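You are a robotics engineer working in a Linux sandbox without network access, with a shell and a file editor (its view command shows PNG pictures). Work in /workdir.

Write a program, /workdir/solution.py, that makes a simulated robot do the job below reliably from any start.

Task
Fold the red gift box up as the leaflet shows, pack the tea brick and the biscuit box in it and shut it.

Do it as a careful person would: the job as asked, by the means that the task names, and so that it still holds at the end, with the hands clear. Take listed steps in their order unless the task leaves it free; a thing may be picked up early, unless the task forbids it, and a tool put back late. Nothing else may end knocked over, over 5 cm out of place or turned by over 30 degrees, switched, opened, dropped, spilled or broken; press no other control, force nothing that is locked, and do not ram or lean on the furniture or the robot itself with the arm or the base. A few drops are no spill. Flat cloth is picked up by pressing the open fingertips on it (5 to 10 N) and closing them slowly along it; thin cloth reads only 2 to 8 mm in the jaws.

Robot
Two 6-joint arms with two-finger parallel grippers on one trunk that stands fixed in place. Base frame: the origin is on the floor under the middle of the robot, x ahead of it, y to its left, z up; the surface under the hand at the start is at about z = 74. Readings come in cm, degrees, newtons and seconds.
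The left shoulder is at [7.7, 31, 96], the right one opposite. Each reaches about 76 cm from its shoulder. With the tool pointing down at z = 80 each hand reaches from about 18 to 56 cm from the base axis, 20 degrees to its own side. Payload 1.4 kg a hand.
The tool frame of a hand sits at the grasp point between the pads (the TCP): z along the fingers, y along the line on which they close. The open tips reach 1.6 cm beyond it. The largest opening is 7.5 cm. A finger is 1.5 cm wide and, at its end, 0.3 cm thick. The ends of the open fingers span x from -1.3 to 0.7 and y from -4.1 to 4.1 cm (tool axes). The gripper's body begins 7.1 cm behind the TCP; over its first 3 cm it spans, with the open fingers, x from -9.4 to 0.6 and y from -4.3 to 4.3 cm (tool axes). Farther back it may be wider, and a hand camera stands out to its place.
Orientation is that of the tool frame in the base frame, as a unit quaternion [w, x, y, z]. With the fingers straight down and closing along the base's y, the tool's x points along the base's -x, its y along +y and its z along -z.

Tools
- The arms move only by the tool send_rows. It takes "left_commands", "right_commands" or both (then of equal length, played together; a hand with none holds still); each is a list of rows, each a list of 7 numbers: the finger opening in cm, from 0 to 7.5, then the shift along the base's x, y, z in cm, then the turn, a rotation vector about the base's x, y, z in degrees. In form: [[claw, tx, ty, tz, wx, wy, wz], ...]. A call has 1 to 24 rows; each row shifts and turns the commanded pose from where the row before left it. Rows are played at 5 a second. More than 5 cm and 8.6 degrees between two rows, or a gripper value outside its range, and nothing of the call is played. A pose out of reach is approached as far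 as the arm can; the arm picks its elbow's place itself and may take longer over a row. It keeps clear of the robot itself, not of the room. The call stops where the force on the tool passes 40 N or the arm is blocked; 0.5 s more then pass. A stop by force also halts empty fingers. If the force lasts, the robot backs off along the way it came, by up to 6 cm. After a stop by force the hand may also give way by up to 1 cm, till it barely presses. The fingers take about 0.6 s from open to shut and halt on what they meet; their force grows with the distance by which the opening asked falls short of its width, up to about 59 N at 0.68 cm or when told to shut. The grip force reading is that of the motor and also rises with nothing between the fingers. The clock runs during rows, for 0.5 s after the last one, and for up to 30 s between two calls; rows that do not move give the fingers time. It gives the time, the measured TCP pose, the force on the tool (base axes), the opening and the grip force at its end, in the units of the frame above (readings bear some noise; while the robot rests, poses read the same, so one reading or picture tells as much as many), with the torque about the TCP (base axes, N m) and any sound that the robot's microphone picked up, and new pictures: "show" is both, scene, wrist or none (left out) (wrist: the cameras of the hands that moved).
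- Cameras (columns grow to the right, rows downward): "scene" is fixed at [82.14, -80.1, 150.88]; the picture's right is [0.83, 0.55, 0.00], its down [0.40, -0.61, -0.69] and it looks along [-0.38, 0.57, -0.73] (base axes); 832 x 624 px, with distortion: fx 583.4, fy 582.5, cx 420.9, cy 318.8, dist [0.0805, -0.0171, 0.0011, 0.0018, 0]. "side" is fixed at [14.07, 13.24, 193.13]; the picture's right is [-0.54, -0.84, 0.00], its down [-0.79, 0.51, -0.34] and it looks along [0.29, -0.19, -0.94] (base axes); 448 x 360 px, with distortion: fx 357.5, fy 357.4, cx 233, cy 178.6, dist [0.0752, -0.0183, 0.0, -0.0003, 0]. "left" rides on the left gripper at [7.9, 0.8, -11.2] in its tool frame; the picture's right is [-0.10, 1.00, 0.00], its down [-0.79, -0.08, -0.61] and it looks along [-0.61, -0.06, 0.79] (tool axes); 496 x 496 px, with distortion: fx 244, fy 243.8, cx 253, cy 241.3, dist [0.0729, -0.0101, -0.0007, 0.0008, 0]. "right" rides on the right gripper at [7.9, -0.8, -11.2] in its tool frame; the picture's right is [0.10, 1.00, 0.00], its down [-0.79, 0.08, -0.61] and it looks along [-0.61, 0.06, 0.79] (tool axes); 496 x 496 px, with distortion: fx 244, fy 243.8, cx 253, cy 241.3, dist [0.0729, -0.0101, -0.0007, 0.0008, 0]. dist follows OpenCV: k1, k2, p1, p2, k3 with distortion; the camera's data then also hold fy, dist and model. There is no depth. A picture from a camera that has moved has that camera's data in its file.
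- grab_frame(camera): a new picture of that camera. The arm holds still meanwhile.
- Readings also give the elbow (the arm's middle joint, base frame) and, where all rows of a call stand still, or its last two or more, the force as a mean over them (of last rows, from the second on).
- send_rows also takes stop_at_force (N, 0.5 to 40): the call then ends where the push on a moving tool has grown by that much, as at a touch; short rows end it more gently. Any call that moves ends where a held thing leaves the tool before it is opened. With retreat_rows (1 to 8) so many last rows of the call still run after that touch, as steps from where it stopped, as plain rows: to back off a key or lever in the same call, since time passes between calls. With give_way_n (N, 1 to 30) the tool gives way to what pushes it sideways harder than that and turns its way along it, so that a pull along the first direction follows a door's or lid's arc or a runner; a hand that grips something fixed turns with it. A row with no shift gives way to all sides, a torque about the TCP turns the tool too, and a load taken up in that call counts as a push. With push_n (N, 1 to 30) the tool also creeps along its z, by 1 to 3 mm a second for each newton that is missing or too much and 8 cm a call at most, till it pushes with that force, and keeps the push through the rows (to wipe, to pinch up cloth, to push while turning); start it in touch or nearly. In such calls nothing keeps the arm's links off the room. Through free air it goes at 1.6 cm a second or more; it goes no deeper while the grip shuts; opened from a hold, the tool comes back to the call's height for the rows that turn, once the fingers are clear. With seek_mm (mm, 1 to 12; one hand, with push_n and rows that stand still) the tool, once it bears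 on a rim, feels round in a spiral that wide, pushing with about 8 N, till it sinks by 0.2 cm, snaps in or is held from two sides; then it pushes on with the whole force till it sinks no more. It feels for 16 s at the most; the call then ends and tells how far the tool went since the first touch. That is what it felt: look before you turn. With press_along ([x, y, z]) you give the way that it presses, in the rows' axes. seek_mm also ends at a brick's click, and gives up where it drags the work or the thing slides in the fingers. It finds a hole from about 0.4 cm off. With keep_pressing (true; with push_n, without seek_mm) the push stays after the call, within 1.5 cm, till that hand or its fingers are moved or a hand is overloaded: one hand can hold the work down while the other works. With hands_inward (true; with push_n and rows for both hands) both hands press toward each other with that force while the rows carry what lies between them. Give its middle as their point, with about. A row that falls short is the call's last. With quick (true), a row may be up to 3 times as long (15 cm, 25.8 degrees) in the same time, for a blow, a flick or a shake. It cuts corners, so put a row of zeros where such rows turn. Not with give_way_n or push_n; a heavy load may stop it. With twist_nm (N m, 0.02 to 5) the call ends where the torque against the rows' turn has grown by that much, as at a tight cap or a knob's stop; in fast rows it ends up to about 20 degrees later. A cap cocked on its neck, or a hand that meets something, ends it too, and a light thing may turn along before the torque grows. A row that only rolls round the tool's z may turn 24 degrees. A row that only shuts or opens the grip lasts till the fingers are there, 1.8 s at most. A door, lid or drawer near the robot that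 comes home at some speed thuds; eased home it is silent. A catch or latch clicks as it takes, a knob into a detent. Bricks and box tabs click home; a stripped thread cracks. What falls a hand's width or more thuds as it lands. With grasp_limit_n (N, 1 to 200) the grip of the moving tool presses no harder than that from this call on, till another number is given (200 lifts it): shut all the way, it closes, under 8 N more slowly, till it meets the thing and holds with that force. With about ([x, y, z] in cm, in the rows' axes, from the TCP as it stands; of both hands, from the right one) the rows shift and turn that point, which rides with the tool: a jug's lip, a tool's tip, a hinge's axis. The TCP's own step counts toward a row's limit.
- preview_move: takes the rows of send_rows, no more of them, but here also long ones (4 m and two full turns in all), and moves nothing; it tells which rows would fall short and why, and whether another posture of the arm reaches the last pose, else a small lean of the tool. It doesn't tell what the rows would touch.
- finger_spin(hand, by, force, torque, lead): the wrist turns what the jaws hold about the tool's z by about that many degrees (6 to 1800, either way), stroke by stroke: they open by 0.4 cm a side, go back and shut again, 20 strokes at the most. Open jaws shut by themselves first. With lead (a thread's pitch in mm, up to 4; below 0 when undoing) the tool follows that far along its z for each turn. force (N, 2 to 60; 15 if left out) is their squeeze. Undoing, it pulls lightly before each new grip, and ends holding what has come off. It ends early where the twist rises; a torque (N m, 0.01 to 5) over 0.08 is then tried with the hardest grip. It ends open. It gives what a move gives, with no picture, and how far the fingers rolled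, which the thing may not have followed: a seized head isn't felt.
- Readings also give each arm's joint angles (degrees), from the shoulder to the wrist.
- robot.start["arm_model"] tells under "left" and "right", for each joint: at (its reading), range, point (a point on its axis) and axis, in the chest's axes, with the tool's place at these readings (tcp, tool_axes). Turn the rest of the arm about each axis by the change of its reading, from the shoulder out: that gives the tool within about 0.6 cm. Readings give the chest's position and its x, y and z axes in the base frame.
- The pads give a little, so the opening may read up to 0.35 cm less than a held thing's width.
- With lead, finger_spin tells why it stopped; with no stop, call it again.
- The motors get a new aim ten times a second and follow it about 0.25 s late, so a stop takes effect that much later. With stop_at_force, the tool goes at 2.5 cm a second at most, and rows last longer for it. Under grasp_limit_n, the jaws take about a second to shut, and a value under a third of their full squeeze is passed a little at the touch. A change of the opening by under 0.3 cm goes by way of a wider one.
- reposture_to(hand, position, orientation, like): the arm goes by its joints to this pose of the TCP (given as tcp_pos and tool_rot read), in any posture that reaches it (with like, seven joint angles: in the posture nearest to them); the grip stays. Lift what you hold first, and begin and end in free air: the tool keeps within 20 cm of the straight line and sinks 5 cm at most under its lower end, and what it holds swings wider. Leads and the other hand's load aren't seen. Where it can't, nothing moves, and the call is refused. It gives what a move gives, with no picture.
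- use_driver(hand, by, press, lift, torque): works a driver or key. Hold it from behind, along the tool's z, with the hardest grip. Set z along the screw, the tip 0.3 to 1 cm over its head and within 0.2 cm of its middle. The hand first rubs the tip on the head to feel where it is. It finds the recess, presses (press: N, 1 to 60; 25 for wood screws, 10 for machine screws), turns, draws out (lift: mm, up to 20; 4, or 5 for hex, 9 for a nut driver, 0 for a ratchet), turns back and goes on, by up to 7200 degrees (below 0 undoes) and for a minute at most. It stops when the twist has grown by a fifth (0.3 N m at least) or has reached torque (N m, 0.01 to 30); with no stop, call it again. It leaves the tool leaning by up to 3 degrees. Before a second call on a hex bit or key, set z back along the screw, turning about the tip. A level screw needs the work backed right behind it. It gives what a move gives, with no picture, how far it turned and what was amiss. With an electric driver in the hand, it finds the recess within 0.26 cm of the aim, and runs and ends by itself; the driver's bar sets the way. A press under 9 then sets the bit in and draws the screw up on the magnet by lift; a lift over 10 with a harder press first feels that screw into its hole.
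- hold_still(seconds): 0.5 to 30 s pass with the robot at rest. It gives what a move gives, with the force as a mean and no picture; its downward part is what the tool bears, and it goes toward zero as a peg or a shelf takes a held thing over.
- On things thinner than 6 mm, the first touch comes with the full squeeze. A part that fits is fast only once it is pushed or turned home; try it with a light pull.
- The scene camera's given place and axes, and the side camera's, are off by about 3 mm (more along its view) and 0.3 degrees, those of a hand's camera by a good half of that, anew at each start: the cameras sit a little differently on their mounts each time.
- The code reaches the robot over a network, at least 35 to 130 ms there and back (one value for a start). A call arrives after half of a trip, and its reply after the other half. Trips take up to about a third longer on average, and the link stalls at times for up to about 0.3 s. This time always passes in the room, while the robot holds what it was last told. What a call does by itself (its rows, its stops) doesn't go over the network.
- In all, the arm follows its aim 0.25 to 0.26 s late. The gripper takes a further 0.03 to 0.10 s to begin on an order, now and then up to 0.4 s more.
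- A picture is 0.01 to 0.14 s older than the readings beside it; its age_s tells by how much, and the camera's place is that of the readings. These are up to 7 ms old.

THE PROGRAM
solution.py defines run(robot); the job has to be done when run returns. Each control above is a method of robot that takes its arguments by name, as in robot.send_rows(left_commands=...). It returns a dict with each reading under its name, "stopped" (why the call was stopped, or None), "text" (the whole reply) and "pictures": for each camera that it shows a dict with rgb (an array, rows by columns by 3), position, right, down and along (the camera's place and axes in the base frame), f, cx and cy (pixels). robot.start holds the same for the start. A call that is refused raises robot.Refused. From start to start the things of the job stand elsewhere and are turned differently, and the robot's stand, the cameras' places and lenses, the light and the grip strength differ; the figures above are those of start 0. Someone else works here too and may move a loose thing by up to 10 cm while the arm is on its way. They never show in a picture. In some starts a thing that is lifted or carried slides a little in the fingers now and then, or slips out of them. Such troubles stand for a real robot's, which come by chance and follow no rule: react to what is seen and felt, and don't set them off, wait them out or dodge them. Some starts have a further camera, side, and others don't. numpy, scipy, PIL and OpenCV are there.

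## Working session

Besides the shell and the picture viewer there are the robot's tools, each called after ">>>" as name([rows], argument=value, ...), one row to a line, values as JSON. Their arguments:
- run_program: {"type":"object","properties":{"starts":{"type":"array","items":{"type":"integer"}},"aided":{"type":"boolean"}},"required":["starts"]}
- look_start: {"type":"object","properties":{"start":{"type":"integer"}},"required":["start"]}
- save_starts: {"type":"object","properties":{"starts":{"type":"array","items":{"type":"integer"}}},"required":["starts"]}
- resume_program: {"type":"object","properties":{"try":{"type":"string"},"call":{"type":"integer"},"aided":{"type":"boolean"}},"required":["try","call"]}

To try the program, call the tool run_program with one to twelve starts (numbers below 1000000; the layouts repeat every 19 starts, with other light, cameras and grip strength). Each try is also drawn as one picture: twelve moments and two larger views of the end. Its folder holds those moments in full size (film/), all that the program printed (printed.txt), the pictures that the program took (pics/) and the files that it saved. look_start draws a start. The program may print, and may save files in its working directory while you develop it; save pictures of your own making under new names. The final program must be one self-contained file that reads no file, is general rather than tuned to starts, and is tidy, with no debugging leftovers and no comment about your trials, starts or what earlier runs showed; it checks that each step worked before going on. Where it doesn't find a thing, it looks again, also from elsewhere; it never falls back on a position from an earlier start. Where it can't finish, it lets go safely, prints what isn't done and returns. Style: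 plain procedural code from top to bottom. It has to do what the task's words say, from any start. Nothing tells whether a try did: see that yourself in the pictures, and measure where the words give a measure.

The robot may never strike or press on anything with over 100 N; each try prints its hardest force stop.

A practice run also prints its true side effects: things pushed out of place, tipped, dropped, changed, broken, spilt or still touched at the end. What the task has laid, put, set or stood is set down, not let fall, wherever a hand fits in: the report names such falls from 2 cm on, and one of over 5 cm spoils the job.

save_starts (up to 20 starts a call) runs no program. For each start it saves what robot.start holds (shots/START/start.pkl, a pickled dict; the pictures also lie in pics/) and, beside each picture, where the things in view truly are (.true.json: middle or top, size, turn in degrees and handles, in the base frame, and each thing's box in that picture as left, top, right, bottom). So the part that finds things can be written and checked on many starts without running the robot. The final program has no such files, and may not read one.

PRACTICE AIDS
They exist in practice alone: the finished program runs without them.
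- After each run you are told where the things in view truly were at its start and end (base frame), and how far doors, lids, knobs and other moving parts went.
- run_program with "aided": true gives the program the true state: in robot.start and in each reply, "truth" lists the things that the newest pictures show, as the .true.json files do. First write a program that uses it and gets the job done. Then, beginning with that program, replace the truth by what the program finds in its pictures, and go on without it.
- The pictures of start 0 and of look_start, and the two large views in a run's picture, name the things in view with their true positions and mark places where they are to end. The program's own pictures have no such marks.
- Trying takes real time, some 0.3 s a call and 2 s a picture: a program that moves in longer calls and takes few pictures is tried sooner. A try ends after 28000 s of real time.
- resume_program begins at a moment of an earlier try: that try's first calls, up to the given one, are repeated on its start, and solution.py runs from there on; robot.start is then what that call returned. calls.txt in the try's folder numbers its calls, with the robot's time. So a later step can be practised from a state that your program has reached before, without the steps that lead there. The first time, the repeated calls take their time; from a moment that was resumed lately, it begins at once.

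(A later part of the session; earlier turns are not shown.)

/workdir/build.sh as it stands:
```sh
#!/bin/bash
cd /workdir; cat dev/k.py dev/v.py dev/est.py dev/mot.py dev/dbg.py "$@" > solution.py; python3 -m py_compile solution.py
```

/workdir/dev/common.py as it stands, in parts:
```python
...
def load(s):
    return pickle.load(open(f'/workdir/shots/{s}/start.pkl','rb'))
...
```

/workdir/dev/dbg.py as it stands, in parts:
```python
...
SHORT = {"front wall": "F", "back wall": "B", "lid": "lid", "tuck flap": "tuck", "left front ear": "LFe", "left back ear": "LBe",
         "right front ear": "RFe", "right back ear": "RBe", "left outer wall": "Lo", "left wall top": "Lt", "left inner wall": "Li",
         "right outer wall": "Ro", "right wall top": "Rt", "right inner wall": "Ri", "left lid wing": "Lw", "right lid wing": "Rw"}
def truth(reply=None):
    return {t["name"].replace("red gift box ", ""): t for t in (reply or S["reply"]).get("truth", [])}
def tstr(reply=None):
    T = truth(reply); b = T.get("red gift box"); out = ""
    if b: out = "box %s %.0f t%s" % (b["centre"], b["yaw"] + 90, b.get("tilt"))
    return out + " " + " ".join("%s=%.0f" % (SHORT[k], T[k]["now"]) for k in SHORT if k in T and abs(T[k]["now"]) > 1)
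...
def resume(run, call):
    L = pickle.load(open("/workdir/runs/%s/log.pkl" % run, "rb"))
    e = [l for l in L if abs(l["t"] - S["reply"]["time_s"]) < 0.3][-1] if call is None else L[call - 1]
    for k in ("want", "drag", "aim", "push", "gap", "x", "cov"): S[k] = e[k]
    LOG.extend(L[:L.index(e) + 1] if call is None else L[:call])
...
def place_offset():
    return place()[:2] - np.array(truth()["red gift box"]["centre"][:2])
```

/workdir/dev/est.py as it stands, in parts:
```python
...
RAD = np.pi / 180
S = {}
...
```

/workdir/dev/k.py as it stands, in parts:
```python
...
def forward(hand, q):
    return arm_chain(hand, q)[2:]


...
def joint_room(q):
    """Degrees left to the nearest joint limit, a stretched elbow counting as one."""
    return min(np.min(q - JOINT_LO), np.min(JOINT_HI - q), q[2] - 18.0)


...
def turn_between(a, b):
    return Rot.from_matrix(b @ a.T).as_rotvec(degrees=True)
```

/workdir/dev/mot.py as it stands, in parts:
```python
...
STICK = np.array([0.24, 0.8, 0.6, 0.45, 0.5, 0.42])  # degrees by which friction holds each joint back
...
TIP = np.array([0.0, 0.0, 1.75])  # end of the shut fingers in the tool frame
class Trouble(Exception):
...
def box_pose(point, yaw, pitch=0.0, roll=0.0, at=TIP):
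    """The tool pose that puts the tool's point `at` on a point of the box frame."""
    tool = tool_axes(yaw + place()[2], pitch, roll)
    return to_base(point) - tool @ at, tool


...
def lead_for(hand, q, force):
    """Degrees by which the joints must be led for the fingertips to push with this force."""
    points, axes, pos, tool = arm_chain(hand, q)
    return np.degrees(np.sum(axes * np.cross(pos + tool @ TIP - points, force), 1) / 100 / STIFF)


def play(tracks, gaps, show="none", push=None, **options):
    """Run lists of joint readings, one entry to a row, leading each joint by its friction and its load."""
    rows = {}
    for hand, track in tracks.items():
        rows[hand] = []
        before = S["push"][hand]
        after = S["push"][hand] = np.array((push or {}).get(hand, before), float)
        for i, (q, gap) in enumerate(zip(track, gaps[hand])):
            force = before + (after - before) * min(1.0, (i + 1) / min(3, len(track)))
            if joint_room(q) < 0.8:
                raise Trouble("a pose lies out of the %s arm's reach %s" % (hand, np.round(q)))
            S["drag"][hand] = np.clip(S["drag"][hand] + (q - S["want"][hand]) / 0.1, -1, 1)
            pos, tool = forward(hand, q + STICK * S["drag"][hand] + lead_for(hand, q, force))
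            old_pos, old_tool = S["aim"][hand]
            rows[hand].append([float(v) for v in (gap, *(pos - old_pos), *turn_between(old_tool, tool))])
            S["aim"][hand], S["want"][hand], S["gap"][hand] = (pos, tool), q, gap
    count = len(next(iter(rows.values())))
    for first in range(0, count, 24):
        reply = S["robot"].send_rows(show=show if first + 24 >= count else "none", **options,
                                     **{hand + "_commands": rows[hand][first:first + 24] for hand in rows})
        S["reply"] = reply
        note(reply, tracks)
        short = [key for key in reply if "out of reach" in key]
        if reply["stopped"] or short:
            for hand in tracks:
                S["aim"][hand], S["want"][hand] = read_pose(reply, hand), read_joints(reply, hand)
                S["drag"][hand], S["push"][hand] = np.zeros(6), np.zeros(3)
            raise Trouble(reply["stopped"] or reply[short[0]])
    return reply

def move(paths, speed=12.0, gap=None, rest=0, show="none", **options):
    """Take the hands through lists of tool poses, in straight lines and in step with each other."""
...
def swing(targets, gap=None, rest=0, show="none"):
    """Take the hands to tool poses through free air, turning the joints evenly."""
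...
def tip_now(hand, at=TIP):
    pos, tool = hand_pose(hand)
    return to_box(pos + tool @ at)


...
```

View /workdir/start0/pics/000_scene.png

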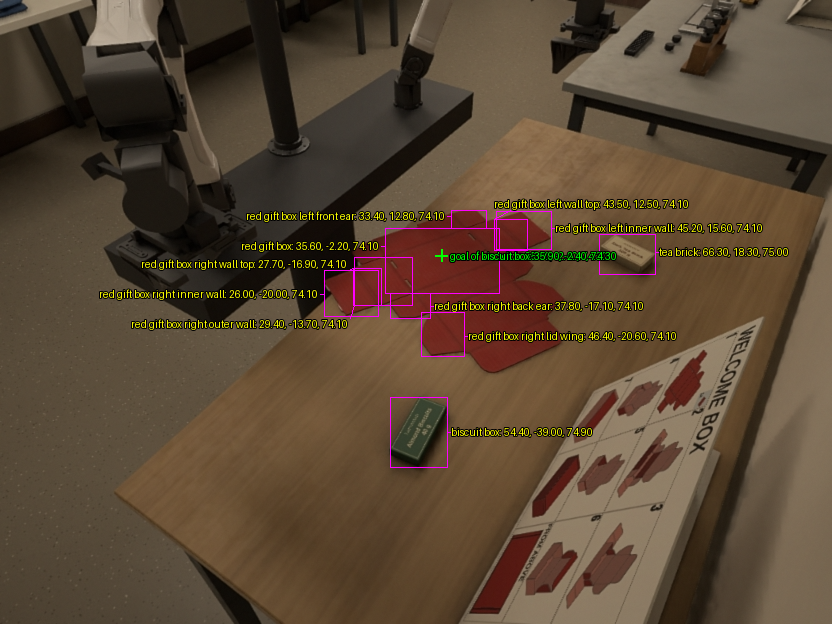

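```bash
cd /workdir; ls runs; ls runs/008*; ls pics | head -50; cat runs/008*/printed.txt | tail -40; cat shots/18/pics/000_side.true.json | head -c 5000
```

```text
002_start18
003_start12
003_start18
003_start4
004_start18
005_start18
006_start18
007_start18
008_start18
calls.txt
film
film.png
log.pkl
pics
printed.txt
solution.py
--- 0 0 -15
[-13.41   0.78   0.26] box [39.9, -1.8, 74.1] -2 t0 
-12.3 0 [-13.17   0.83   0.28] [-3.5, -2.5, 3.4] [40.0, -1.8, 74.1] -2 t0 
-11.3 0 [-12.6    0.78   0.27] [-5.7, -2.4, 3.7] [40.0, -1.8, 74.1] -2 t0 
-10.3 0 [-12.53   0.72   0.24] [-7.5, -0.9, 5.0] [40.0, -1.8, 74.1] -2 t0 
-10.3 0.3 [-12.47   0.75   0.31] [-5.8, -1.5, 0.5] [40.0, -1.8, 74.1] -2 t0 
-10.3 0.6 [-12.46   0.75   0.32] [-5.4, -0.8, -1.3] [40.0, -1.8, 74.1] -2 t0 
-10.5 1.0 [-12.37   0.7    0.46] [-2.1, 3.3, -1.4] [40.0, -1.8, 74.1] -2 t0 
-10.5 1.6 [-11.37   1.04   1.57] [0.4, 0.9, 0.1] [40.0, -1.8, 74.1] -2 t0 F=1
-10.5 2.4 [-11.11   1.21   2.34] [0.2, 1.5, -1.0] [40.0, -1.8, 74.1] -2 t0 F=1
box [40.0, -1.8, 74.1] -2 t0 F=1
Traceback (most recent call last):
  File "solution.py", line 604, in run
    main()
    ~~~~^^
  File "solution.py", line 643, in main
    move({L:[box_pose((4,3,2),*oL)]},push={L:(0,0,0)},rest=1)
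    ~~~~^^^^^^^^^^^^^^^^^^^^^^^^^^^^^^^^^^^^^^^^^^^^^^^^^^^^^
  File "solution.py", line 546, in move
    return play(tracks, gaps, show, **options)
  File "solution.py", line 514, in play
    reply = S["robot"].send_rows(show=show if first + 24 >= count else "none", **options,
Refused: row 1 steps farther than a row can; nothing moved
{"time_s": 0.0, "things": [{"name": "red gift box", "centre": [39.9, -1.8, 74.1], "size": [19.6, 11.8, 0.3], "yaw": -92.0, "tilt": 0, "foot_top_z": [74.0, 74.3], "box": [211, 186, 283, 237]}, {"name": "tea brick", "centre": [61.8, 20.9, 75.0], "size": [9.0, 5.2, 2.0], "yaw": 143.0, "tilt": 0, "foot_top_z": [74.0, 76.0], "box": [145, 145, 173, 177]}, {"name": "red gift box inside", "top": [40.3, -1.8, 74.3], "size": [15.2, 9.1], "yaw": -92.0}, {"name": "biscuit box", "centre": [39.8, -35.1, 74.9], "size": [10.5, 4.8, 1.9], "yaw": -59.0, "tilt": 0, "foot_top_z": [74.0, 75.9], "box": [337, 170, 369, 203]}, {"name": "red gift box right wall top", "centre": [39.5, -18.5, 74.1], "moves": "turns", "axis": [-1.0, 0.03, 0.0], "pivot": [39.5, -18.1, 74.1], "now": 0.0, "shut_open": [90.0, 0.0], "box": [298, 192, 306, 217]}, {"name": "red gift box right outer wall", "centre": [39.6, -14.9, 74.1], "moves": "turns", "axis": [-1.0, 0.03, 0.0], "pivot": [39.7, -11.7, 74.1], "now": -0.0, "shut_open": [90.0, 0.0], "box": [274, 182, 304, 223]}, {"name": "red gift box right inner wall", "centre": [39.4, -22.0, 74.1], "handles": [[39.3, -24.5, 74.1]], "moves": "turns", "axis": [-1.0, 0.03, 0.0], "pivot": [39.5, -18.8, 74.1], "now": 0.0, "shut_open": [90.0, 0.0], "box": [299, 179, 327, 217]}, {"name": "red gift box right front ear", "centre": [30.6, -13.7, 74.1], "handles": [[30.9, -15.8, 74.1]], "moves": "turns", "axis": [-1.0, 0.03, 0.0], "pivot": [30.5, -11.1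, 74.1], "now": -0.0, "shut_open": [90.0, 0.0], "box": [282, 220, 304, 243]}, {"name": "red gift box right back ear", "centre": [48.6, -14.2, 74.1], "handles": [[48.2, -16.2, 74.1]], "moves": "turns", "axis": [-1.0, 0.03, 0.0], "pivot": [48.9, -11.6, 74.1], "now": 0.0, "shut_open": [90.0, 0.0], "box": [268, 166, 289, 185]}, {"name": "red gift box front wall", "centre": [30.8, -1.6, 74.1], "moves": "turns", "axis": [0.03, 1.0, 0.0], "pivot": [34.1, -1.7, 74.1], "now": 0.0, "shut_open": [90.0, 0.0], "box": [219, 223, 288, 258]}, {"name": "red gift box back wall", "centre": [49.1, -2.1, 74.1], "moves": "turns", "axis": [-0.03, -1.0, 0.0], "pivot": [45.8, -2.0, 74.1], "now": -0.0, "shut_open": [90.0, 0.0], "box": [208, 167, 272, 198]}, {"name": "red gift box right lid wing", "centre": [57.8, -13.4, 74.1], "handles": [[59.0, -15.8, 74.1]], "moves": "turns", "axis": [-1.0, 0.03, 0.0], "pivot": [57.7, -11.0, 74.1], "now": 0.0, "shut_open": [90.0, 0.0], "box": [258, 138, 278, 167]}, {"name": "red gift box lid", "centre": [58.1, -2.3, 74.1], "moves": "turns", "axis": [-0.03, -1.0, 0.0], "pivot": [52.3, -2.2, 74.1], "now": -0.0, "shut_open": [90.0, 0.0], "box": [204, 135, 265, 178]}, {"name": "red gift box left front ear", "centre": [31.3, 10.5, 74.1], "handles": [[31.7, 12.6, 74.1]], "moves": "turns", "axis": [1.0, -0.03, 0.0], "pivot": [31.0, 7.9, 74.1], "now": -0.0, "shut_open": [90.0, 0.0], "box": [202, 237, 224, 259]}, {"name": "red gift box left outer wall", "centre": [40.3, 11.3, 74.1], "moves": "turns", "axis": [1.0, -0.03, 0.0], "pivot": [40.2, 8.0, 74.1], "now": -0.0, "shut_open": [90.0, 0.0], "box": [190, 198, 218, 242]}, {"name": "red gift box left back ear", "centre": [49.3, 10.1, 74.1], "handles": [[49.0, 12.1, 74.1]], "moves": "turns", "axis": [1.0, -0.03, 0.0], "pivot":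 [49.4, 7.4, 74.1], "now": 0.0, "shut_open": [90.0, 0.0], "box": [192, 179, 212, 201]}]}
```

```bash
cd /workdir; python3 - <<'E'
import re
s=open('dev/mot.py').read()
old=s[s.index('def play('):s.index('    count = len(next(iter(rows.values())))')]
new='''def play(tracks, gaps, show="none", push=None, **options):
    """Run lists of joint readings, one entry to a row, leading each joint by its friction and its load."""
    if any(joint_room(q) < 0.8 for track in tracks.values() for q in track):
        raise Trouble("a pose lies out of reach %s" % [(h, np.round(min(t, key=joint_room))) for h, t in tracks.items()])
    steps = {}
    for hand, track in tracks.items():
        steps[hand] = []
        before = S["push"][hand]
        after = S["push"][hand] = np.array((push or {}).get(hand, before), float)
        for i, (q, gap) in enumerate(zip(track, gaps[hand])):
            force = before + (after - before) * min(1.0, (i + 1) / min(3, len(track)))
            S["drag"][hand] = np.clip(S["drag"][hand] + (q - S["want"][hand]) / 0.1, -1, 1)
            pos, tool = forward(hand, q + STICK * S["drag"][hand] + lead_for(hand, q, force))
            old_pos, old_tool = S["aim"][hand]
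            steps[hand].append(np.r_[gap, pos - old_pos, turn_between(old_tool, tool)])
            S["aim"][hand], S["want"][hand], S["gap"][hand] = (pos, tool), q, gap
    rows = {hand: [] for hand in tracks}
    for row in zip(*steps.values()):
        parts = int(max(max(np.linalg.norm(r[1:4]) / 4.8, np.linalg.norm(r[4:]) / 8.4) for r in row)) + 1
        for hand, r in zip(steps, row):
            rows[hand] += [[float(v) for v in (r[0], *(r[1:] / parts))]] * parts
'''
s=s.replace(old,new)
open('dev/mot.py','w').write(s)
E
cat > dev/e4.py <<'E'
def main():
    resume('005_start18',10)
    L,Rr='left','right'
    off=place_offset()
    oL=(-90,20,10); X=0
    # right hand: yaw 90 has the camera to the right, flare toward the box
    o=(90,20,0); at=TIP+[-0.6,0,0]
    o=(0,10,15); at=TIP
    P=lambda y,z: box_pose((X,y,z),*o,at)
    swing({L:box_pose((0,3,6),*oL),Rr:P(-24.5,6)},show='both')
    move({L:[box_pose((0,3,2),*oL)],Rr:[P(-24.5,3)]})
    move({L:[box_pose((0,3,0.6),*oL)],Rr:[P(-24.5,0.0)]},speed=6)
    move({L:[],Rr:[]},rest=3,push={L:(0,0,-15)}); print(tip_now(Rr,at),tstr())
    for y,z in ((-23.3,0),(-22.3,0),(-21.5,0),(-21.5,0.5),(-21.5,1.0),(-21.5,1.6),(-21.5,2.4),(-21.2,3.5)):
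        move({Rr:[P(y,z)]},speed=3,rest=1); print(y,z,tip_now(Rr,at),S['reply']['right_ft_force'],tstr()[4:])
    move({Rr:[]},rest=1,show='both')
E
./build.sh dev/e4.py
```

```text
(no output)
```

>>> resume_program(try="005_start18", call=10, aided=true)

```text
start 18: the program ran to its end; ended at 47 s after 13 calls; force stops 0; side effects: gift box is still touched; picture: runs/009_start18/film.png
truly, at the start (base frame, cm): red gift box middle [39.9, -1.8, 74.1], turned -92.0 degrees; tea brick middle [61.8, 20.9, 75.0], turned 143.0 degrees; red gift box inside top [40.3, -1.8, 74.3], turned -92.0 degrees; biscuit box middle [39.8, -35.1, 74.9], turned -59.0 degrees; red gift box right wall top middle [39.5, -18.5, 74.1], turned to 0.0 degrees (shut 90.0, open 0.0); red gift box right outer wall middle [39.6, -14.9, 74.1], turned to -0.0 degrees (shut 90.0, open 0.0); red gift box right inner wall middle [39.4, -22.0, 74.1], turned to 0.0 degrees (shut 90.0, open 0.0); red gift box right front ear middle [30.6, -13.7, 74.1], turned to -0.0 degrees (shut 90.0, open 0.0); red gift box right back ear middle [48.6, -14.2, 74.1], turned to 0.0 degrees (shut 90.0, open 0.0); red gift box front wall middle [30.8, -1.6, 74.1], turned to 0.0 degrees (shut 90.0, open 0.0); red gift box back wall middle [49.1, -2.1, 74.1], turned to -0.0 degrees (shut 90.0, open 0.0); red gift box right lid wing middle [57.8, -13.4, 74.1], turned to 0.0 degrees (shut 90.0, open 0.0); red gift box lid middle [58.1, -2.3, 74.1], turned to -0.0 degrees (shut 90.0, open 0.0); red gift box left front ear middle [31.3, 10.5, 74.1], turned to -0.0 degrees (shut 90.0, open 0.0); red gift box left outer wall middle [40.3, 11.3, 74.1], turned to -0.0 degrees (shut 90.0,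 open 0.0); red gift box left back ear middle [49.3, 10.1, 74.1], turned to 0.0 degrees (shut 90.0, open 0.0)
truly, at the end (base frame, cm): red gift box middle [40.0, -1.8, 74.1], turned -92.0 degrees; tea brick middle [61.8, 20.9, 75.0], turned 143.0 degrees; red gift box inside top [40.4, -1.8, 74.3], turned -92.0 degrees; biscuit box middle [39.8, -35.1, 74.9], turned -59.0 degrees; red gift box right inner wall middle [39.4, -22.0, 74.3], turned to 1.1 degrees (shut 90.0, open 0.0); red gift box right wall top middle [39.5, -18.5, 74.2], turned to 1.0 degrees (shut 90.0, open 0.0); red gift box front wall middle [30.8, -1.6, 74.1], turned to 0.0 degrees (shut 90.0, open 0.0); red gift box left outer wall middle [40.3, 11.3, 74.1], turned to 0.0 degrees (shut 90.0, open 0.0); red gift box right outer wall middle [39.6, -14.9, 74.2], turned to 0.3 degrees (shut 90.0, open 0.0); red gift box back wall middle [49.1, -2.1, 74.1], turned to 0.0 degrees (shut 90.0, open 0.0); red gift box left front ear middle [31.3, 10.5, 74.2], turned to 0.0 degrees (shut 90.0, open 0.0); red gift box left back ear middle [49.3, 10.1, 74.1], turned to 0.0 degrees (shut 90.0, open 0.0); red gift box left wall top middle [40.4, 14.9, 74.2], turned to -0.0 degrees (shut 90.0, open 0.0); red gift box right front ear middle [30.6, -13.7, 74.2], turned to 0.0 degrees (shut 90.0, open 0.0); red gift box right back ear middle [48.6, -14.2, 74.2], turned to 0.0 degrees (shut 90.0, open 0.0); red gift box left inner wall middle [40.5, 18.4, 74.2], turned to -0.0 degrees (shut 90.0, open 0.0)
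truly, parts that move: red gift box right wall top turns from 90 (shut) to 0 (open) degrees: 0 at the start, 0 to 1 on the way, 1 at the end; red gift box right outer wall turns from 90 (shut) to 0 (open) degrees: -0 at the start, -0 to 1.9 on the way, 0.3 at the end; red gift box right inner wall turns from 90 (shut) to 0 (open) degrees: 0 at the start, 0 to 1.1 on the way, 1.1 at the end; red gift box right front ear turns from 90 (shut) to 0 (open) degrees: -0 at the start, -0 to -0 on the way, 0 at the end; red gift box right back ear turns from 90 (shut) to 0 (open) degrees: 0 at the start, 0 to 0 on the way, 0 at the end; red gift box front wall turns from 90 (shut) to 0 (open) degrees: 0 at the start, 0 to 0 on the way, 0 at the end; red gift box back wall turns from 90 (shut) to 0 (open) degrees: -0 at the start, -0 to -0 on the way, 0 at the end; red gift box right lid wing turns from 90 (shut) to 0 (open) degrees: 0 at the start, 0 to 0 on the way, 0 at the end
[ -0.22 -24.47   0.32] box [39.9, -1.8, 74.1] -2 t0 
-23.3 0 [ -0.21 -24.33   0.31] [0.7, -4.8, 9.5] [40.0, -1.8, 74.1] -2 t0 
-22.3 0 [ -0.18 -24.24   0.3 ] [-1.4, -7.9, 12.1] [40.0, -1.8, 74.1] -2 t0 
-21.5 0 [ -0.12 -23.96   0.28] [-3.0, -7.4, 9.8] [40.0, -1.8, 74.1] -2 t0 
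-21.5 0.5 [ -0.05 -23.46   0.49] [-1.5, -5.0, 2.9] [40.0, -1.8, 74.1] -2 t0 
-21.5 1.0 [ -0.05 -23.47   0.57] [-0.2, -5.0, -2.1] [40.0, -1.8, 74.1] -2 t0 
-21.5 1.6 [ -0.04 -23.43   1.2 ] [-0.2, -3.8, -1.4] [40.0, -1.8, 74.1] -2 t0 Ro=2
-21.5 2.4 [ -0.01 -22.09   2.27] [-0.5, -0.1, -1.2] [40.0, -1.8, 74.1] -2 t0 Ri=1
-21.2 3.5 [  0.02 -21.65   3.4 ] [-0.4, -0.3, -1.7] [40.0, -1.8, 74.1] -2 t0 Ri=1
```

```bash
cd /workdir; cat > dev/e4.py <<'E'
def main():
    resume('005_start18',10)
    L,Rr='left','right'
    oL=(-90,20,10); X=0
    gap=6.0
    o=(0,5,20); at=TIP+[0,-gap/2,0]
    P=lambda y,z: box_pose((X,y,z),*o,at)
    swing({L:box_pose((0,3,6),*oL),Rr:P(-24.0,6)},show='both')
    move({L:[box_pose((0,3,2),*oL)],Rr:[P(-24.0,2)]},gap={Rr:gap})
    move({L:[box_pose((0,3,0.6),*oL)],Rr:[P(-24.0,0.2)]},speed=6)
    move({L:[],Rr:[]},rest=3,push={L:(0,0,-15),Rr:(0,0,-3)}); print(tip_now(Rr,at),tstr())
    for y,z,fy,fz in ((-23.4,.2,3,-3),(-23.4,.2,6,-3),(-23.4,.2,9,-3),(-23.4,.2,9,0),(-23.4,.6,9,0),(-23.4,1.2,8,0),(-23.2,2,6,0),(-22.8,3.5,4,0)):
        move({Rr:[P(y,z)]},speed=3,rest=1,push={Rr:(0,fy,fz)}); print(y,z,fy,fz,tip_now(Rr,at),S['reply']['right_ft_force'],tstr()[4:])
    move({Rr:[]},rest=1,show='both')
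E
./build.sh dev/e4.py
```

```text
(no output)
```

>>> resume_program(try="005_start18", call=10, aided=true)

```text
start 18: the program ran to its end; ended at 46 s after 13 calls; force stops 0; side effects: gift box is still touched; picture: runs/010_start18/film.png
truly, at the start (base frame, cm): red gift box middle [39.9, -1.8, 74.1], turned -92.0 degrees; tea brick middle [61.8, 20.9, 75.0], turned 143.0 degrees; red gift box inside top [40.3, -1.8, 74.3], turned -92.0 degrees; biscuit box middle [39.8, -35.1, 74.9], turned -59.0 degrees; red gift box right wall top middle [39.5, -18.5, 74.1], turned to 0.0 degrees (shut 90.0, open 0.0); red gift box right outer wall middle [39.6, -14.9, 74.1], turned to -0.0 degrees (shut 90.0, open 0.0); red gift box right inner wall middle [39.4, -22.0, 74.1], turned to 0.0 degrees (shut 90.0, open 0.0); red gift box right front ear middle [30.6, -13.7, 74.1], turned to -0.0 degrees (shut 90.0, open 0.0); red gift box right back ear middle [48.6, -14.2, 74.1], turned to 0.0 degrees (shut 90.0, open 0.0); red gift box front wall middle [30.8, -1.6, 74.1], turned to 0.0 degrees (shut 90.0, open 0.0); red gift box back wall middle [49.1, -2.1, 74.1], turned to -0.0 degrees (shut 90.0, open 0.0); red gift box right lid wing middle [57.8, -13.4, 74.1], turned to 0.0 degrees (shut 90.0, open 0.0); red gift box lid middle [58.1, -2.3, 74.1], turned to -0.0 degrees (shut 90.0, open 0.0); red gift box left front ear middle [31.3, 10.5, 74.1], turned to -0.0 degrees (shut 90.0, open 0.0); red gift box left outer wall middle [40.3, 11.3, 74.1], turned to -0.0 degrees (shut 90.0, open 0.0); red gift box left back ear middle [49.3, 10.1, 74.1], turned to 0.0 degrees (shut 90.0, open 0.0)
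truly, at the end (base frame, cm): red gift box middle [40.0, -1.8, 74.1], turned -92.0 degrees; tea brick middle [61.8, 20.9, 75.0], turned 143.0 degrees; red gift box inside top [40.4, -1.8, 74.3], turned -92.0 degrees; biscuit box middle [39.8, -35.1, 74.9], turned -59.0 degrees; red gift box right inner wall middle [39.4, -22.0, 74.3], turned to 1.1 degrees (shut 90.0, open 0.0); red gift box right wall top middle [39.5, -18.5, 74.2], turned to 1.0 degrees (shut 90.0, open 0.0); red gift box right outer wall middle [39.6, -14.9, 74.2], turned to 0.4 degrees (shut 90.0, open 0.0); red gift box front wall middle [30.8, -1.6, 74.1], turned to 0.0 degrees (shut 90.0, open 0.0); red gift box left outer wall middle [40.3, 11.3, 74.1], turned to 0.0 degrees (shut 90.0, open 0.0); red gift box back wall middle [49.1, -2.1, 74.1], turned to 0.0 degrees (shut 90.0, open 0.0); red gift box left front ear middle [31.3, 10.5, 74.2], turned to 0.0 degrees (shut 90.0, open 0.0); red gift box right front ear middle [30.6, -13.7, 74.2], turned to 0.0 degrees (shut 90.0, open 0.0); red gift box left back ear middle [49.3, 10.1, 74.1], turned to 0.0 degrees (shut 90.0, open 0.0); red gift box right back ear middle [48.6, -14.2, 74.2], turned to 0.0 degrees (shut 90.0, open 0.0); red gift box left wall top middle [40.4, 14.9, 74.2], turned to -0.0 degrees (shut 90.0, open 0.0); red gift box left inner wall middle [40.5, 18.4, 74.2], turned to -0.0 degrees (shut 90.0, open 0.0)
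truly, parts that move: red gift box right wall top turns from 90 (shut) to 0 (open) degrees: 0 at the start, 0 to 1.4 on the way, 1 at the end; red gift box right outer wall turns from 90 (shut) to 0 (open) degrees: -0 at the start, -0 to 1.7 on the way, 0.4 at the end; red gift box right inner wall turns from 90 (shut) to 0 (open) degrees: 0 at the start, 0 to 1.3 on the way, 1.1 at the end; red gift box right front ear turns from 90 (shut) to 0 (open) degrees: -0 at the start, -0 to -0 on the way, 0 at the end; red gift box right back ear turns from 90 (shut) to 0 (open) degrees: 0 at the start, 0 to 0 on the way, 0 at the end; red gift box front wall turns from 90 (shut) to 0 (open) degrees: 0 at the start, 0 to 0 on the way, 0 at the end; red gift box back wall turns from 90 (shut) to 0 (open) degrees: -0 at the start, -0 to -0 on the way, 0 at the end; red gift box right lid wing turns from 90 (shut) to 0 (open) degrees: 0 at the start, 0 to 0 on the way, 0 at the end
[ -0.28 -23.95   0.24] box [40.0, -1.8, 74.1] -2 t0 
-23.4 0.2 3 -3 [ -0.28 -23.78   0.26] [-2.2, -3.3, 10.1] [40.0, -1.8, 74.1] -2 t0 
-23.4 0.2 6 -3 [ -0.28 -23.64   0.29] [-1.0, -7.5, 9.6] [40.0, -1.8, 74.1] -2 t0 
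-23.4 0.2 9 -3 [ -0.28 -23.09   0.3 ] [-1.3, -8.6, 7.8] [40.0, -1.8, 74.1] -2 t0 
-23.4 0.2 9 0 [ -0.26 -23.07   0.35] [-1.9, -8.7, 4.6] [40.0, -1.8, 74.1] -2 t0 
-23.4 0.6 9 0 [ -0.21 -23.1    0.59] [-0.9, -7.1, -0.6] [40.0, -1.8, 74.1] -2 t0 
-23.4 1.2 8 0 [ -0.19 -23.12   1.2 ] [-0.1, -5.9, -1.6] [40.0, -1.8, 74.1] -2 t0 Ro=2 Rt=1 Ri=1
-23.2 2 6 0 [ -0.05 -21.19   2.48] [3.2, -1.2, -1.1] [40.0, -1.8, 74.1] -2 t0 Ri=1
-22.8 3.5 4 0 [ -0.17 -21.26   3.76] [0.6, -1.2, -1.0] [40.0, -1.8, 74.1] -2 t0 Ri=1
```

```bash
cd /workdir; cat > dev/e4.py <<'E'
def main():
    resume('005_start18',10)
    L,Rr='left','right'
    oL=(-90,20,10); X=0
    gap=6.0
    o=(0,5,20); at=TIP+[0,-gap/2,0]
    P=lambda y,z: box_pose((X,y,z),*o,at)
    swing({L:box_pose((0,3,6),*oL),Rr:P(-24.0,6)},show='both')
    def rep(tag): print(tag,tip_now(Rr,at),S['reply']['right_ft_force'],tstr()[4:])
    move({L:[box_pose((0,3,2),*oL)],Rr:[P(-24.0,2)]},gap={Rr:gap})
    move({L:[box_pose((0,3,0.6),*oL)],Rr:[P(-24.0,0.2)]},speed=6)
    move({L:[],Rr:[]},rest=3,push={L:(0,0,-15),Rr:(0,0,-1)}); rep('down')
    move({Rr:[P(-23.1,.25)]},speed=3,rest=2,push={Rr:(0,8,-1)}); rep('edge')
    move({Rr:[P(-23.0,3)]},speed=15,rest=0); rep('quick')
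    move({Rr:[]},rest=3,push={Rr:(0,0,0)},show='both'); rep('rest')
    move({Rr:[P(-25,3),P(-24.0,2),P(-24.0,0.2)]},speed=6); rep('back')
    move({Rr:[P(-23.1,.25)]},speed=3,rest=2,push={Rr:(0,6,-1)}); rep('under')
    move({Rr:[P(-22,.25)]},speed=3,rest=2,push={Rr:(0,3,-1)}); rep('under')
    move({Rr:[P(-21,3)]},speed=5,rest=1,push={Rr:(0,0,0)},show='both'); rep('up')
E
./build.sh dev/e4.py
```

```text
(no output)
```

>>> resume_program(try="005_start18", call=10, aided=true)

```text
start 18: the program ran to its end; ended at 46 s after 11 calls; force stops 0; side effects: gift box is still touched; gift box right inner is still touched; picture: runs/011_start18/film.png
truly, at the start (base frame, cm): red gift box middle [39.9, -1.8, 74.1], turned -92.0 degrees; tea brick middle [61.8, 20.9, 75.0], turned 143.0 degrees; red gift box inside top [40.3, -1.8, 74.3], turned -92.0 degrees; biscuit box middle [39.8, -35.1, 74.9], turned -59.0 degrees; red gift box right wall top middle [39.5, -18.5, 74.1], turned to 0.0 degrees (shut 90.0, open 0.0); red gift box right outer wall middle [39.6, -14.9, 74.1], turned to -0.0 degrees (shut 90.0, open 0.0); red gift box right inner wall middle [39.4, -22.0, 74.1], turned to 0.0 degrees (shut 90.0, open 0.0); red gift box right front ear middle [30.6, -13.7, 74.1], turned to -0.0 degrees (shut 90.0, open 0.0); red gift box right back ear middle [48.6, -14.2, 74.1], turned to 0.0 degrees (shut 90.0, open 0.0); red gift box front wall middle [30.8, -1.6, 74.1], turned to 0.0 degrees (shut 90.0, open 0.0); red gift box back wall middle [49.1, -2.1, 74.1], turned to -0.0 degrees (shut 90.0, open 0.0); red gift box right lid wing middle [57.8, -13.4, 74.1], turned to 0.0 degrees (shut 90.0, open 0.0); red gift box lid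 middle [58.1, -2.3, 74.1], turned to -0.0 degrees (shut 90.0, open 0.0); red gift box left front ear middle [31.3, 10.5, 74.1], turned to -0.0 degrees (shut 90.0, open 0.0); red gift box left outer wall middle [40.3, 11.3, 74.1], turned to -0.0 degrees (shut 90.0, open 0.0); red gift box left back ear middle [49.3, 10.1, 74.1], turned to 0.0 degrees (shut 90.0, open 0.0)
truly, at the end (base frame, cm): red gift box middle [40.0, -1.8, 74.1], turned -92.0 degrees; tea brick middle [61.8, 20.9, 75.0], turned 143.0 degrees; red gift box inside top [40.4, -1.8, 74.3], turned -92.0 degrees; biscuit box middle [39.8, -35.1, 74.9], turned -59.0 degrees; red gift box right inner wall middle [39.4, -21.9, 75.8], turned to 4.6 degrees (shut 90.0, open 0.0); red gift box right wall top middle [39.5, -18.5, 74.9], turned to 5.1 degrees (shut 90.0, open 0.0); red gift box right outer wall middle [39.6, -14.9, 74.5], turned to 5.7 degrees (shut 90.0, open 0.0); red gift box front wall middle [30.8, -1.6, 74.1], turned to 0.0 degrees (shut 90.0, open 0.0); red gift box left outer wall middle [40.3, 11.3, 74.1], turned to 0.0 degrees (shut 90.0, open 0.0); red gift box back wall middle [49.1, -2.1, 74.1], turned to 0.0 degrees (shut 90.0, open 0.0); red gift box left front ear middle [31.3, 10.5, 74.2], turned to 0.0 degrees (shut 90.0, open 0.0); red gift box left back ear middle [49.3, 10.1, 74.1], turned to 0.0 degrees (shut 90.0, open 0.0); red gift box right front ear middle [30.6, -13.7, 74.2], turned to 0.0 degrees (shut 90.0, open 0.0); red gift box left wall top middle [40.4, 14.9, 74.2], turned to -0.0 degrees (shut 90.0, open 0.0); red gift box right back ear middle [48.6, -14.2, 74.2], turned to 0.0 degrees (shut 90.0, open 0.0); red gift box left inner wall middle [40.5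, 18.4, 74.2], turned to -0.0 degrees (shut 90.0, open 0.0)
truly, parts that move: red gift box right wall top turns from 90 (shut) to 0 (open) degrees: 0 at the start, 0 to 5.1 on the way, 5.1 at the end; red gift box right outer wall turns from 90 (shut) to 0 (open) degrees: -0 at the start, -0 to 5.7 on the way, 5.7 at the end; red gift box right inner wall turns from 90 (shut) to 0 (open) degrees: 0 at the start, 0 to 4.6 on the way, 4.6 at the end; red gift box right front ear turns from 90 (shut) to 0 (open) degrees: -0 at the start, -0 to -0 on the way, 0 at the end; red gift box right back ear turns from 90 (shut) to 0 (open) degrees: 0 at the start, 0 to 0 on the way, 0 at the end; red gift box front wall turns from 90 (shut) to 0 (open) degrees: 0 at the start, 0 to 0 on the way, 0 at the end; red gift box back wall turns from 90 (shut) to 0 (open) degrees: -0 at the start, -0 to -0 on the way, 0 at the end; red gift box right lid wing turns from 90 (shut) to 0 (open) degrees: 0 at the start, 0 to 0 on the way, 0 at the end
down [ -0.26 -23.85   0.28] [-2.8, 0.1, 5.4] [40.0, -1.8, 74.1] -2 t0 
edge [ -0.29 -23.1    0.39] [1.1, -8.8, 6.4] [40.0, -1.8, 74.1] -2 t0 
quick [ -0.52 -20.94   3.13] [-0.5, 0.9, -1.8] [40.0, -1.8, 74.1] -2 t0 
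rest [ -0.12 -22.71   3.14] [-1.8, 1.3, -1.2] [40.0, -1.8, 74.1] -2 t0 
back [ -0.25 -24.1    0.32] [-2.2, -0.5, 6.1] [40.0, -1.8, 74.1] -2 t0 
under [ -0.23 -23.17   0.37] [-0.8, -6.1, 4.8] [40.0, -1.8, 74.1] -2 t0 
under [ -0.22 -23.17   0.3 ] [-2.4, -6.1, 5.6] [40.0, -1.8, 74.1] -2 t0 
up [ -0.17 -23.01   2.78] [-0.4, -3.2, -1.8] [40.0, -1.8, 74.1] -2 t0 Ro=6 Rt=5 Ri=5
```

```bash
cd /workdir; cat > dev/e5.py <<'E'
def main():
    resume('011_start18',21)
    L,Rr='left','right'
    oL=(-90,20,10); X=0
    gap=6.0
    o=(0,5,20); at=TIP+[0,-gap/2,0]
    P=lambda y,z: box_pose((X,y,z),*o,at)
    A=lambda a,r=12.0: P(-9.83-r*np.cos(a*RAD),0.15+r*np.sin(a*RAD))
    def rep(tag): print(tag,tip_now(Rr,at),S['reply']['right_ft_force'],' '.join('%s=%.1f'%(SHORT[k],t['now']) for k,t in truth().items() if k in SHORT and abs(t['now'])>.5),tstr()[4:22])
    move({L:[box_pose((0,3,2),*oL),box_pose((0,7,2),*oL),box_pose((0,7,0.6),*oL)]},push={L:(0,0,0)})
    move({L:[]},rest=3,push={L:(0,0,-12)})
    move({Rr:[A(20,12.8)]},speed=5,rest=1); rep('20')
    move({Rr:[A(30,12.3)]},speed=5,rest=1); rep('30')
    last=30
    for a in (45,70,90,115):
        move({Rr:[A(b) for b in range(last,a+1,5)]},speed=12,rest=1,show='scene' if a==90 else 'none'); rep(a)
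        back=max(a-45,20)
        move({Rr:[A(b) for b in range(a,a-6,-5)]+[A(b,r) for b,r in ((a-15,13),(a-25,15),(a-25,17))]},speed=12,rest=1); rep('  free')
        move({Rr:[]},rest=20); rep('  +4s')
        t=truth(); ang=t['right outer wall']['now']
        move({Rr:[A(b,17) for b in np.linspace(a-25,max(ang-12,12),4)]+[A(max(ang-12,8),12.5)]},speed=12)
        last=int(max(ang-12,8))//5*5+5
    move({Rr:[]},rest=1,show='both')
E
./build.sh dev/e5.py
```

```text
(no output)
```

>>> resume_program(try="011_start18", call=21, aided=true)

```text
start 18: the program ran to its end; ended at 104 s after 21 calls; force stops 0; side effects: gift box is still touched; picture: runs/012_start18/film.png
truly, at the start (base frame, cm): red gift box middle [39.9, -1.8, 74.1], turned -92.0 degrees; tea brick middle [61.8, 20.9, 75.0], turned 143.0 degrees; red gift box inside top [40.3, -1.8, 74.3], turned -92.0 degrees; biscuit box middle [39.8, -35.1, 74.9], turned -59.0 degrees; red gift box right wall top middle [39.5, -18.5, 74.1], turned to 0.0 degrees (shut 90.0, open 0.0); red gift box right outer wall middle [39.6, -14.9, 74.1], turned to -0.0 degrees (shut 90.0, open 0.0); red gift box right inner wall middle [39.4, -22.0, 74.1], turned to 0.0 degrees (shut 90.0, open 0.0); red gift box right front ear middle [30.6, -13.7, 74.1], turned to -0.0 degrees (shut 90.0, open 0.0); red gift box right back ear middle [48.6, -14.2, 74.1], turned to 0.0 degrees (shut 90.0, open 0.0); red gift box front wall middle [30.8, -1.6, 74.1], turned to 0.0 degrees (shut 90.0, open 0.0); red gift box back wall middle [49.1, -2.1, 74.1], turned to -0.0 degrees (shut 90.0, open 0.0); red gift box right lid wing middle [57.8, -13.4, 74.1], turned to 0.0 degrees (shut 90.0, open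 0.0); red gift box lid middle [58.1, -2.3, 74.1], turned to -0.0 degrees (shut 90.0, open 0.0); red gift box left front ear middle [31.3, 10.5, 74.1], turned to -0.0 degrees (shut 90.0, open 0.0); red gift box left outer wall middle [40.3, 11.3, 74.1], turned to -0.0 degrees (shut 90.0, open 0.0); red gift box left back ear middle [49.3, 10.1, 74.1], turned to 0.0 degrees (shut 90.0, open 0.0)
truly, at the end (base frame, cm): red gift box middle [39.8, -1.2, 74.1], turned -92.0 degrees; tea brick middle [61.8, 20.9, 75.0], turned 143.0 degrees; red gift box inside top [40.2, -1.3, 74.3], turned -92.0 degrees; biscuit box middle [39.8, -35.1, 74.9], turned -59.0 degrees; red gift box right inner wall middle [39.2, -21.5, 74.2], turned to 0.4 degrees (shut 90.0, open 0.0); red gift box right wall top middle [39.3, -17.9, 74.2], turned to 0.2 degrees (shut 90.0, open 0.0); red gift box left outer wall middle [40.1, 11.8, 74.1], turned to 0.0 degrees (shut 90.0, open 0.0); red gift box right outer wall middle [39.4, -14.3, 74.1], turned to -0.0 degrees (shut 90.0, open 0.0); red gift box left wall top middle [40.2, 15.4, 74.2], turned to -0.0 degrees (shut 90.0, open 0.0); red gift box left front ear middle [31.1, 11.1, 74.2], turned to 0.0 degrees (shut 90.0, open 0.0); red gift box left back ear middle [49.1, 10.6, 74.2], turned to 0.0 degrees (shut 90.0, open 0.0); red gift box front wall middle [30.6, -1.0, 74.2], turned to 0.0 degrees (shut 90.0, open 0.0); red gift box back wall middle [48.9, -1.5, 74.1], turned to 0.0 degrees (shut 90.0, open 0.0); red gift box right back ear middle [48.4, -13.6, 74.2], turned to 0.0 degrees (shut 90.0, open 0.0); red gift box right front ear middle [30.4, -13.1, 74.2], turned to -0.0 degrees (shut 90.0, open 0.0); red gift box left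 inner wall middle [40.3, 19.0, 74.2], turned to -0.0 degrees (shut 90.0, open 0.0)
truly, parts that move: red gift box right wall top turns from 90 (shut) to 0 (open) degrees: 0 at the start, 0 to 5.5 on the way, 0.2 at the end; red gift box right outer wall turns from 90 (shut) to 0 (open) degrees: -0 at the start, -0 to 5.4 on the way, -0 at the end; red gift box right inner wall turns from 90 (shut) to 0 (open) degrees: 0 at the start, 0 to 5.1 on the way, 0.4 at the end; red gift box right front ear turns from 90 (shut) to 0 (open) degrees: -0 at the start, -0 to -0 on the way, -0 at the end; red gift box right back ear turns from 90 (shut) to 0 (open) degrees: 0 at the start, 0 to 0 on the way, 0 at the end; red gift box front wall turns from 90 (shut) to 0 (open) degrees: 0 at the start, 0 to 0 on the way, 0 at the end; red gift box back wall turns from 90 (shut) to 0 (open) degrees: -0 at the start, -0 to -0 on the way, 0 at the end; red gift box right lid wing turns from 90 (shut) to 0 (open) degrees: 0 at the start, 0 to 0 on the way, 0 at the end
20 [ -0.07 -21.78   4.64] [-0.5, 1.2, -1.8]  [39.8, -1.2, 74.1]
30 [  0.09 -20.73   6.29] [0.4, -0.4, -2.1]  [39.8, -1.2, 74.1]
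45 [ -0.09 -18.34   8.69] [0.7, -1.4, -0.4]  [39.8, -1.2, 74.1]
  free [ -0.18 -25.75   5.95] [0.0, 0.1, -2.1]  [39.8, -1.2, 74.1]
  +4s [ -0.12 -25.75   5.98] [-0.4, 0.3, -1.4]  [39.8, -1.2, 74.1]
70 [  0.1  -13.91  11.43] [-2.1, -0.9, -0.2]  [39.8, -1.2, 74.1]
  free [ -0.34 -21.73  12.13] [-0.1, 0.9, -1.3]  [39.8, -1.2, 74.1]
  +4s [ -0.29 -21.74  12.18] [-0.4, 0.0, -0.7]  [39.8, -1.2, 74.1]
90 [ -0.36 -10.11  12.09] [-1.7, -0.8, -0.9]  [39.8, -1.2, 74.1]
  free [ -0.07 -16.85  15.72] [4.0, 1.2, -1.5]  [39.8, -1.2, 74.1]
  +4s [ -0.03 -16.95  15.73] [0.8, 0.2, -0.7]  [39.8, -1.2, 74.1]
115 [ 0.11 -5.07 10.89] [-3.1, -2.1, -0.4]  [39.8, -1.2, 74.1]
  free [-0.19 -9.84 17.08] [0.0, 1.5, -1.7]  [39.8, -1.2, 74.1]
  +4s [-0.15 -9.84 17.12] [-0.7, 0.0, -0.9]  [39.8, -1.2, 74.1]
```

```bash
cd /workdir; python3 - <<'E'
s=open('dev/e5.py').read()
s=s.replace("""    move({L:[box_pose((0,3,2),*oL),box_pose((0,7,2),*oL),box_pose((0,7,0.6),*oL)]},push={L:(0,0,0)})
    move({L:[]},rest=3,push={L:(0,0,-12)})
""","").replace("move({Rr:[A(20,12.8)]},speed=5,rest=1)","move({Rr:[A(20,12.3)]},speed=5,rest=1)").replace("A(30,12.3)","A(30,12)").replace("(45,70,90,115)","(45,70,90,105)")
open('dev/e5.py','w').write(s)
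E
./build.sh dev/e5.py
```

```text
(no output)
```

>>> resume_program(try="011_start18", call=21, aided=true)

```text
start 18: the program ran to its end; ended at 89 s after 15 calls; force stops 0; side effects: gift box is still touched; picture: runs/013_start18/film.png
truly, at the start (base frame, cm): red gift box middle [39.9, -1.8, 74.1], turned -92.0 degrees; tea brick middle [61.8, 20.9, 75.0], turned 143.0 degrees; red gift box inside top [40.3, -1.8, 74.3], turned -92.0 degrees; biscuit box middle [39.8, -35.1, 74.9], turned -59.0 degrees; red gift box right wall top middle [39.5, -18.5, 74.1], turned to 0.0 degrees (shut 90.0, open 0.0); red gift box right outer wall middle [39.6, -14.9, 74.1], turned to -0.0 degrees (shut 90.0, open 0.0); red gift box right inner wall middle [39.4, -22.0, 74.1], turned to 0.0 degrees (shut 90.0, open 0.0); red gift box right front ear middle [30.6, -13.7, 74.1], turned to -0.0 degrees (shut 90.0, open 0.0); red gift box right back ear middle [48.6, -14.2, 74.1], turned to 0.0 degrees (shut 90.0, open 0.0); red gift box front wall middle [30.8, -1.6, 74.1], turned to 0.0 degrees (shut 90.0, open 0.0); red gift box back wall middle [49.1, -2.1, 74.1], turned to -0.0 degrees (shut 90.0, open 0.0); red gift box right lid wing middle [57.8, -13.4, 74.1], turned to 0.0 degrees (shut 90.0, open 0.0); red gift box lid middle [58.1, -2.3, 74.1], turned to -0.0 degrees (shut 90.0, open 0.0); red gift box left front ear middle [31.3, 10.5, 74.1], turned to -0.0 degrees (shut 90.0, open 0.0); red gift box left outer wall middle [40.3, 11.3, 74.1], turned to -0.0 degrees (shut 90.0, open 0.0); red gift box left back ear middle [49.3, 10.1, 74.1], turned to 0.0 degrees (shut 90.0, open 0.0)
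truly, at the end (base frame, cm): red gift box middle [40.0, -1.8, 74.1], turned -92.0 degrees; tea brick middle [61.8, 20.9, 75.0], turned 143.0 degrees; red gift box inside top [40.4, -1.8, 74.3], turned -92.0 degrees; biscuit box middle [39.8, -35.1, 74.9], turned -59.0 degrees; red gift box front wall middle [30.8, -1.6, 74.1], turned to 0.0 degrees (shut 90.0, open 0.0); red gift box left outer wall middle [40.3, 11.3, 74.1], turned to 0.0 degrees (shut 90.0, open 0.0); red gift box back wall middle [49.1, -2.1, 74.1], turned to 0.0 degrees (shut 90.0, open 0.0); red gift box left front ear middle [31.3, 10.5, 74.2], turned to 0.0 degrees (shut 90.0, open 0.0); red gift box left back ear middle [49.3, 10.0, 74.2], turned to 0.0 degrees (shut 90.0, open 0.0); red gift box left wall top middle [40.4, 14.9, 74.2], turned to -0.0 degrees (shut 90.0, open 0.0); red gift box right outer wall middle [39.6, -14.9, 74.2], turned to 0.2 degrees (shut 90.0, open 0.0); red gift box left inner wall middle [40.5, 18.4, 74.2], turned to -0.0 degrees (shut 90.0, open 0.0); red gift box right wall top middle [39.5, -18.5, 74.2], turned to 0.2 degrees (shut 90.0, open 0.0); red gift box right front ear middle [30.6, -13.7, 74.2], turned to 0.0 degrees (shut 90.0, open 0.0); red gift box right back ear middle [48.7, -14.2, 74.2], turned to 0.0 degrees (shut 90.0, open 0.0); red gift box lid middle [58.1, -2.3, 74.2], turned to -0.0 degrees (shut 90.0, open 0.0)
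truly, parts that move: red gift box right wall top turns from 90 (shut) to 0 (open) degrees: 0 at the start, 0 to 5.5 on the way, 0.2 at the end; red gift box right outer wall turns from 90 (shut) to 0 (open) degrees: -0 at the start, -0 to 5.4 on the way, 0.2 at the end; red gift box right inner wall turns from 90 (shut) to 0 (open) degrees: 0 at the start, 0 to 5.1 on the way, 0.1 at the end; red gift box right front ear turns from 90 (shut) to 0 (open) degrees: -0 at the start, -0 to -0 on the way, 0 at the end; red gift box right back ear turns from 90 (shut) to 0 (open) degrees: 0 at the start, 0 to 0 on the way, 0 at the end; red gift box front wall turns from 90 (shut) to 0 (open) degrees: 0 at the start, 0 to 0 on the way, 0 at the end; red gift box back wall turns from 90 (shut) to 0 (open) degrees: -0 at the start, -0 to -0 on the way, 0 at the end; red gift box right lid wing turns from 90 (shut) to 0 (open) degrees: 0 at the start, 0 to 0 on the way, 0 at the end
20 [ -0.08 -21.96   4.33] [1.6, -0.5, -1.5]  [40.0, -1.8, 74.1]
30 [  0.05 -20.65   6.16] [-0.7, 0.4, -2.2]  [40.0, -1.8, 74.1]
45 [  0.   -18.42   8.57] [0.7, 0.0, -1.4]  [40.0, -1.8, 74.1]
  free [ -0.47 -25.82   5.72] [-0.3, 0.0, -1.2]  [40.0, -1.8, 74.1]
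  +4s [ -0.4  -25.81   5.77] [-0.3, 1.2, -1.5]  [40.0, -1.8, 74.1]
70 [ -0.18 -14.15  11.12] [-2.2, -2.2, 0.5]  [40.0, -1.8, 74.1]
  free [ -0.18 -21.74  12.05] [-0.3, 0.2, -1.1]  [40.0, -1.8, 74.1]
  +4s [ -0.13 -21.75  12.08] [0.1, -0.1, -1.5]  [40.0, -1.8, 74.1]
90 [ 0.01 -9.99 12.05] [-1.6, -0.7, -0.1]  [40.0, -1.8, 74.1]
  free [ -0.16 -16.83  15.51] [-0.5, 0.8, -1.1]  [40.0, -1.8, 74.1]
  +4s [ -0.12 -16.84  15.54] [-0.1, -0.2, -1.7]  [40.0, -1.8, 74.1]
TROUBLE row 18 (row 18: the arm would meet the other arm; short by 0.3 cm and 0.0 degrees)
```

```bash
cd /workdir; ls runs/011_start18/pics runs/013_start18/film; tail -4 runs/011_start18/calls.txt | cut -c1-250; python3 -c "
import cv2,glob
f=sorted(glob.glob('runs/011_start18/pics/*right.png'))[-1]
a=cv2.imread(f); g=sorted(glob.glob('runs/011_start18/pics/*scene.png'))[-1]; b=cv2.imread(g)
import numpy as np
cv2.imwrite('pics/t.png',np.hstack([cv2.resize(a,(624,624)),b]))"
```

```text
runs/011_start18/pics:
017_left.json
017_left.png
017_right.json
017_right.png
017_scene.json
017_scene.png
024_right.json
024_right.png
024_scene.json
024_scene.png
028_right.json
028_right.png
028_scene.json
028_scene.png

runs/013_start18/film:
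00_45s.png
01_46s.png
02_52s.png
03_52s.png
04_59s.png
05_64s.png
06_71s.png
07_75s.png
08_82s.png
09_82s.png
10_89s.png
11_89s.png
18 41.9 s send_rows
19 43.3 s send_rows
20 44.7 s send_rows
21 46.0 s send_rows
```

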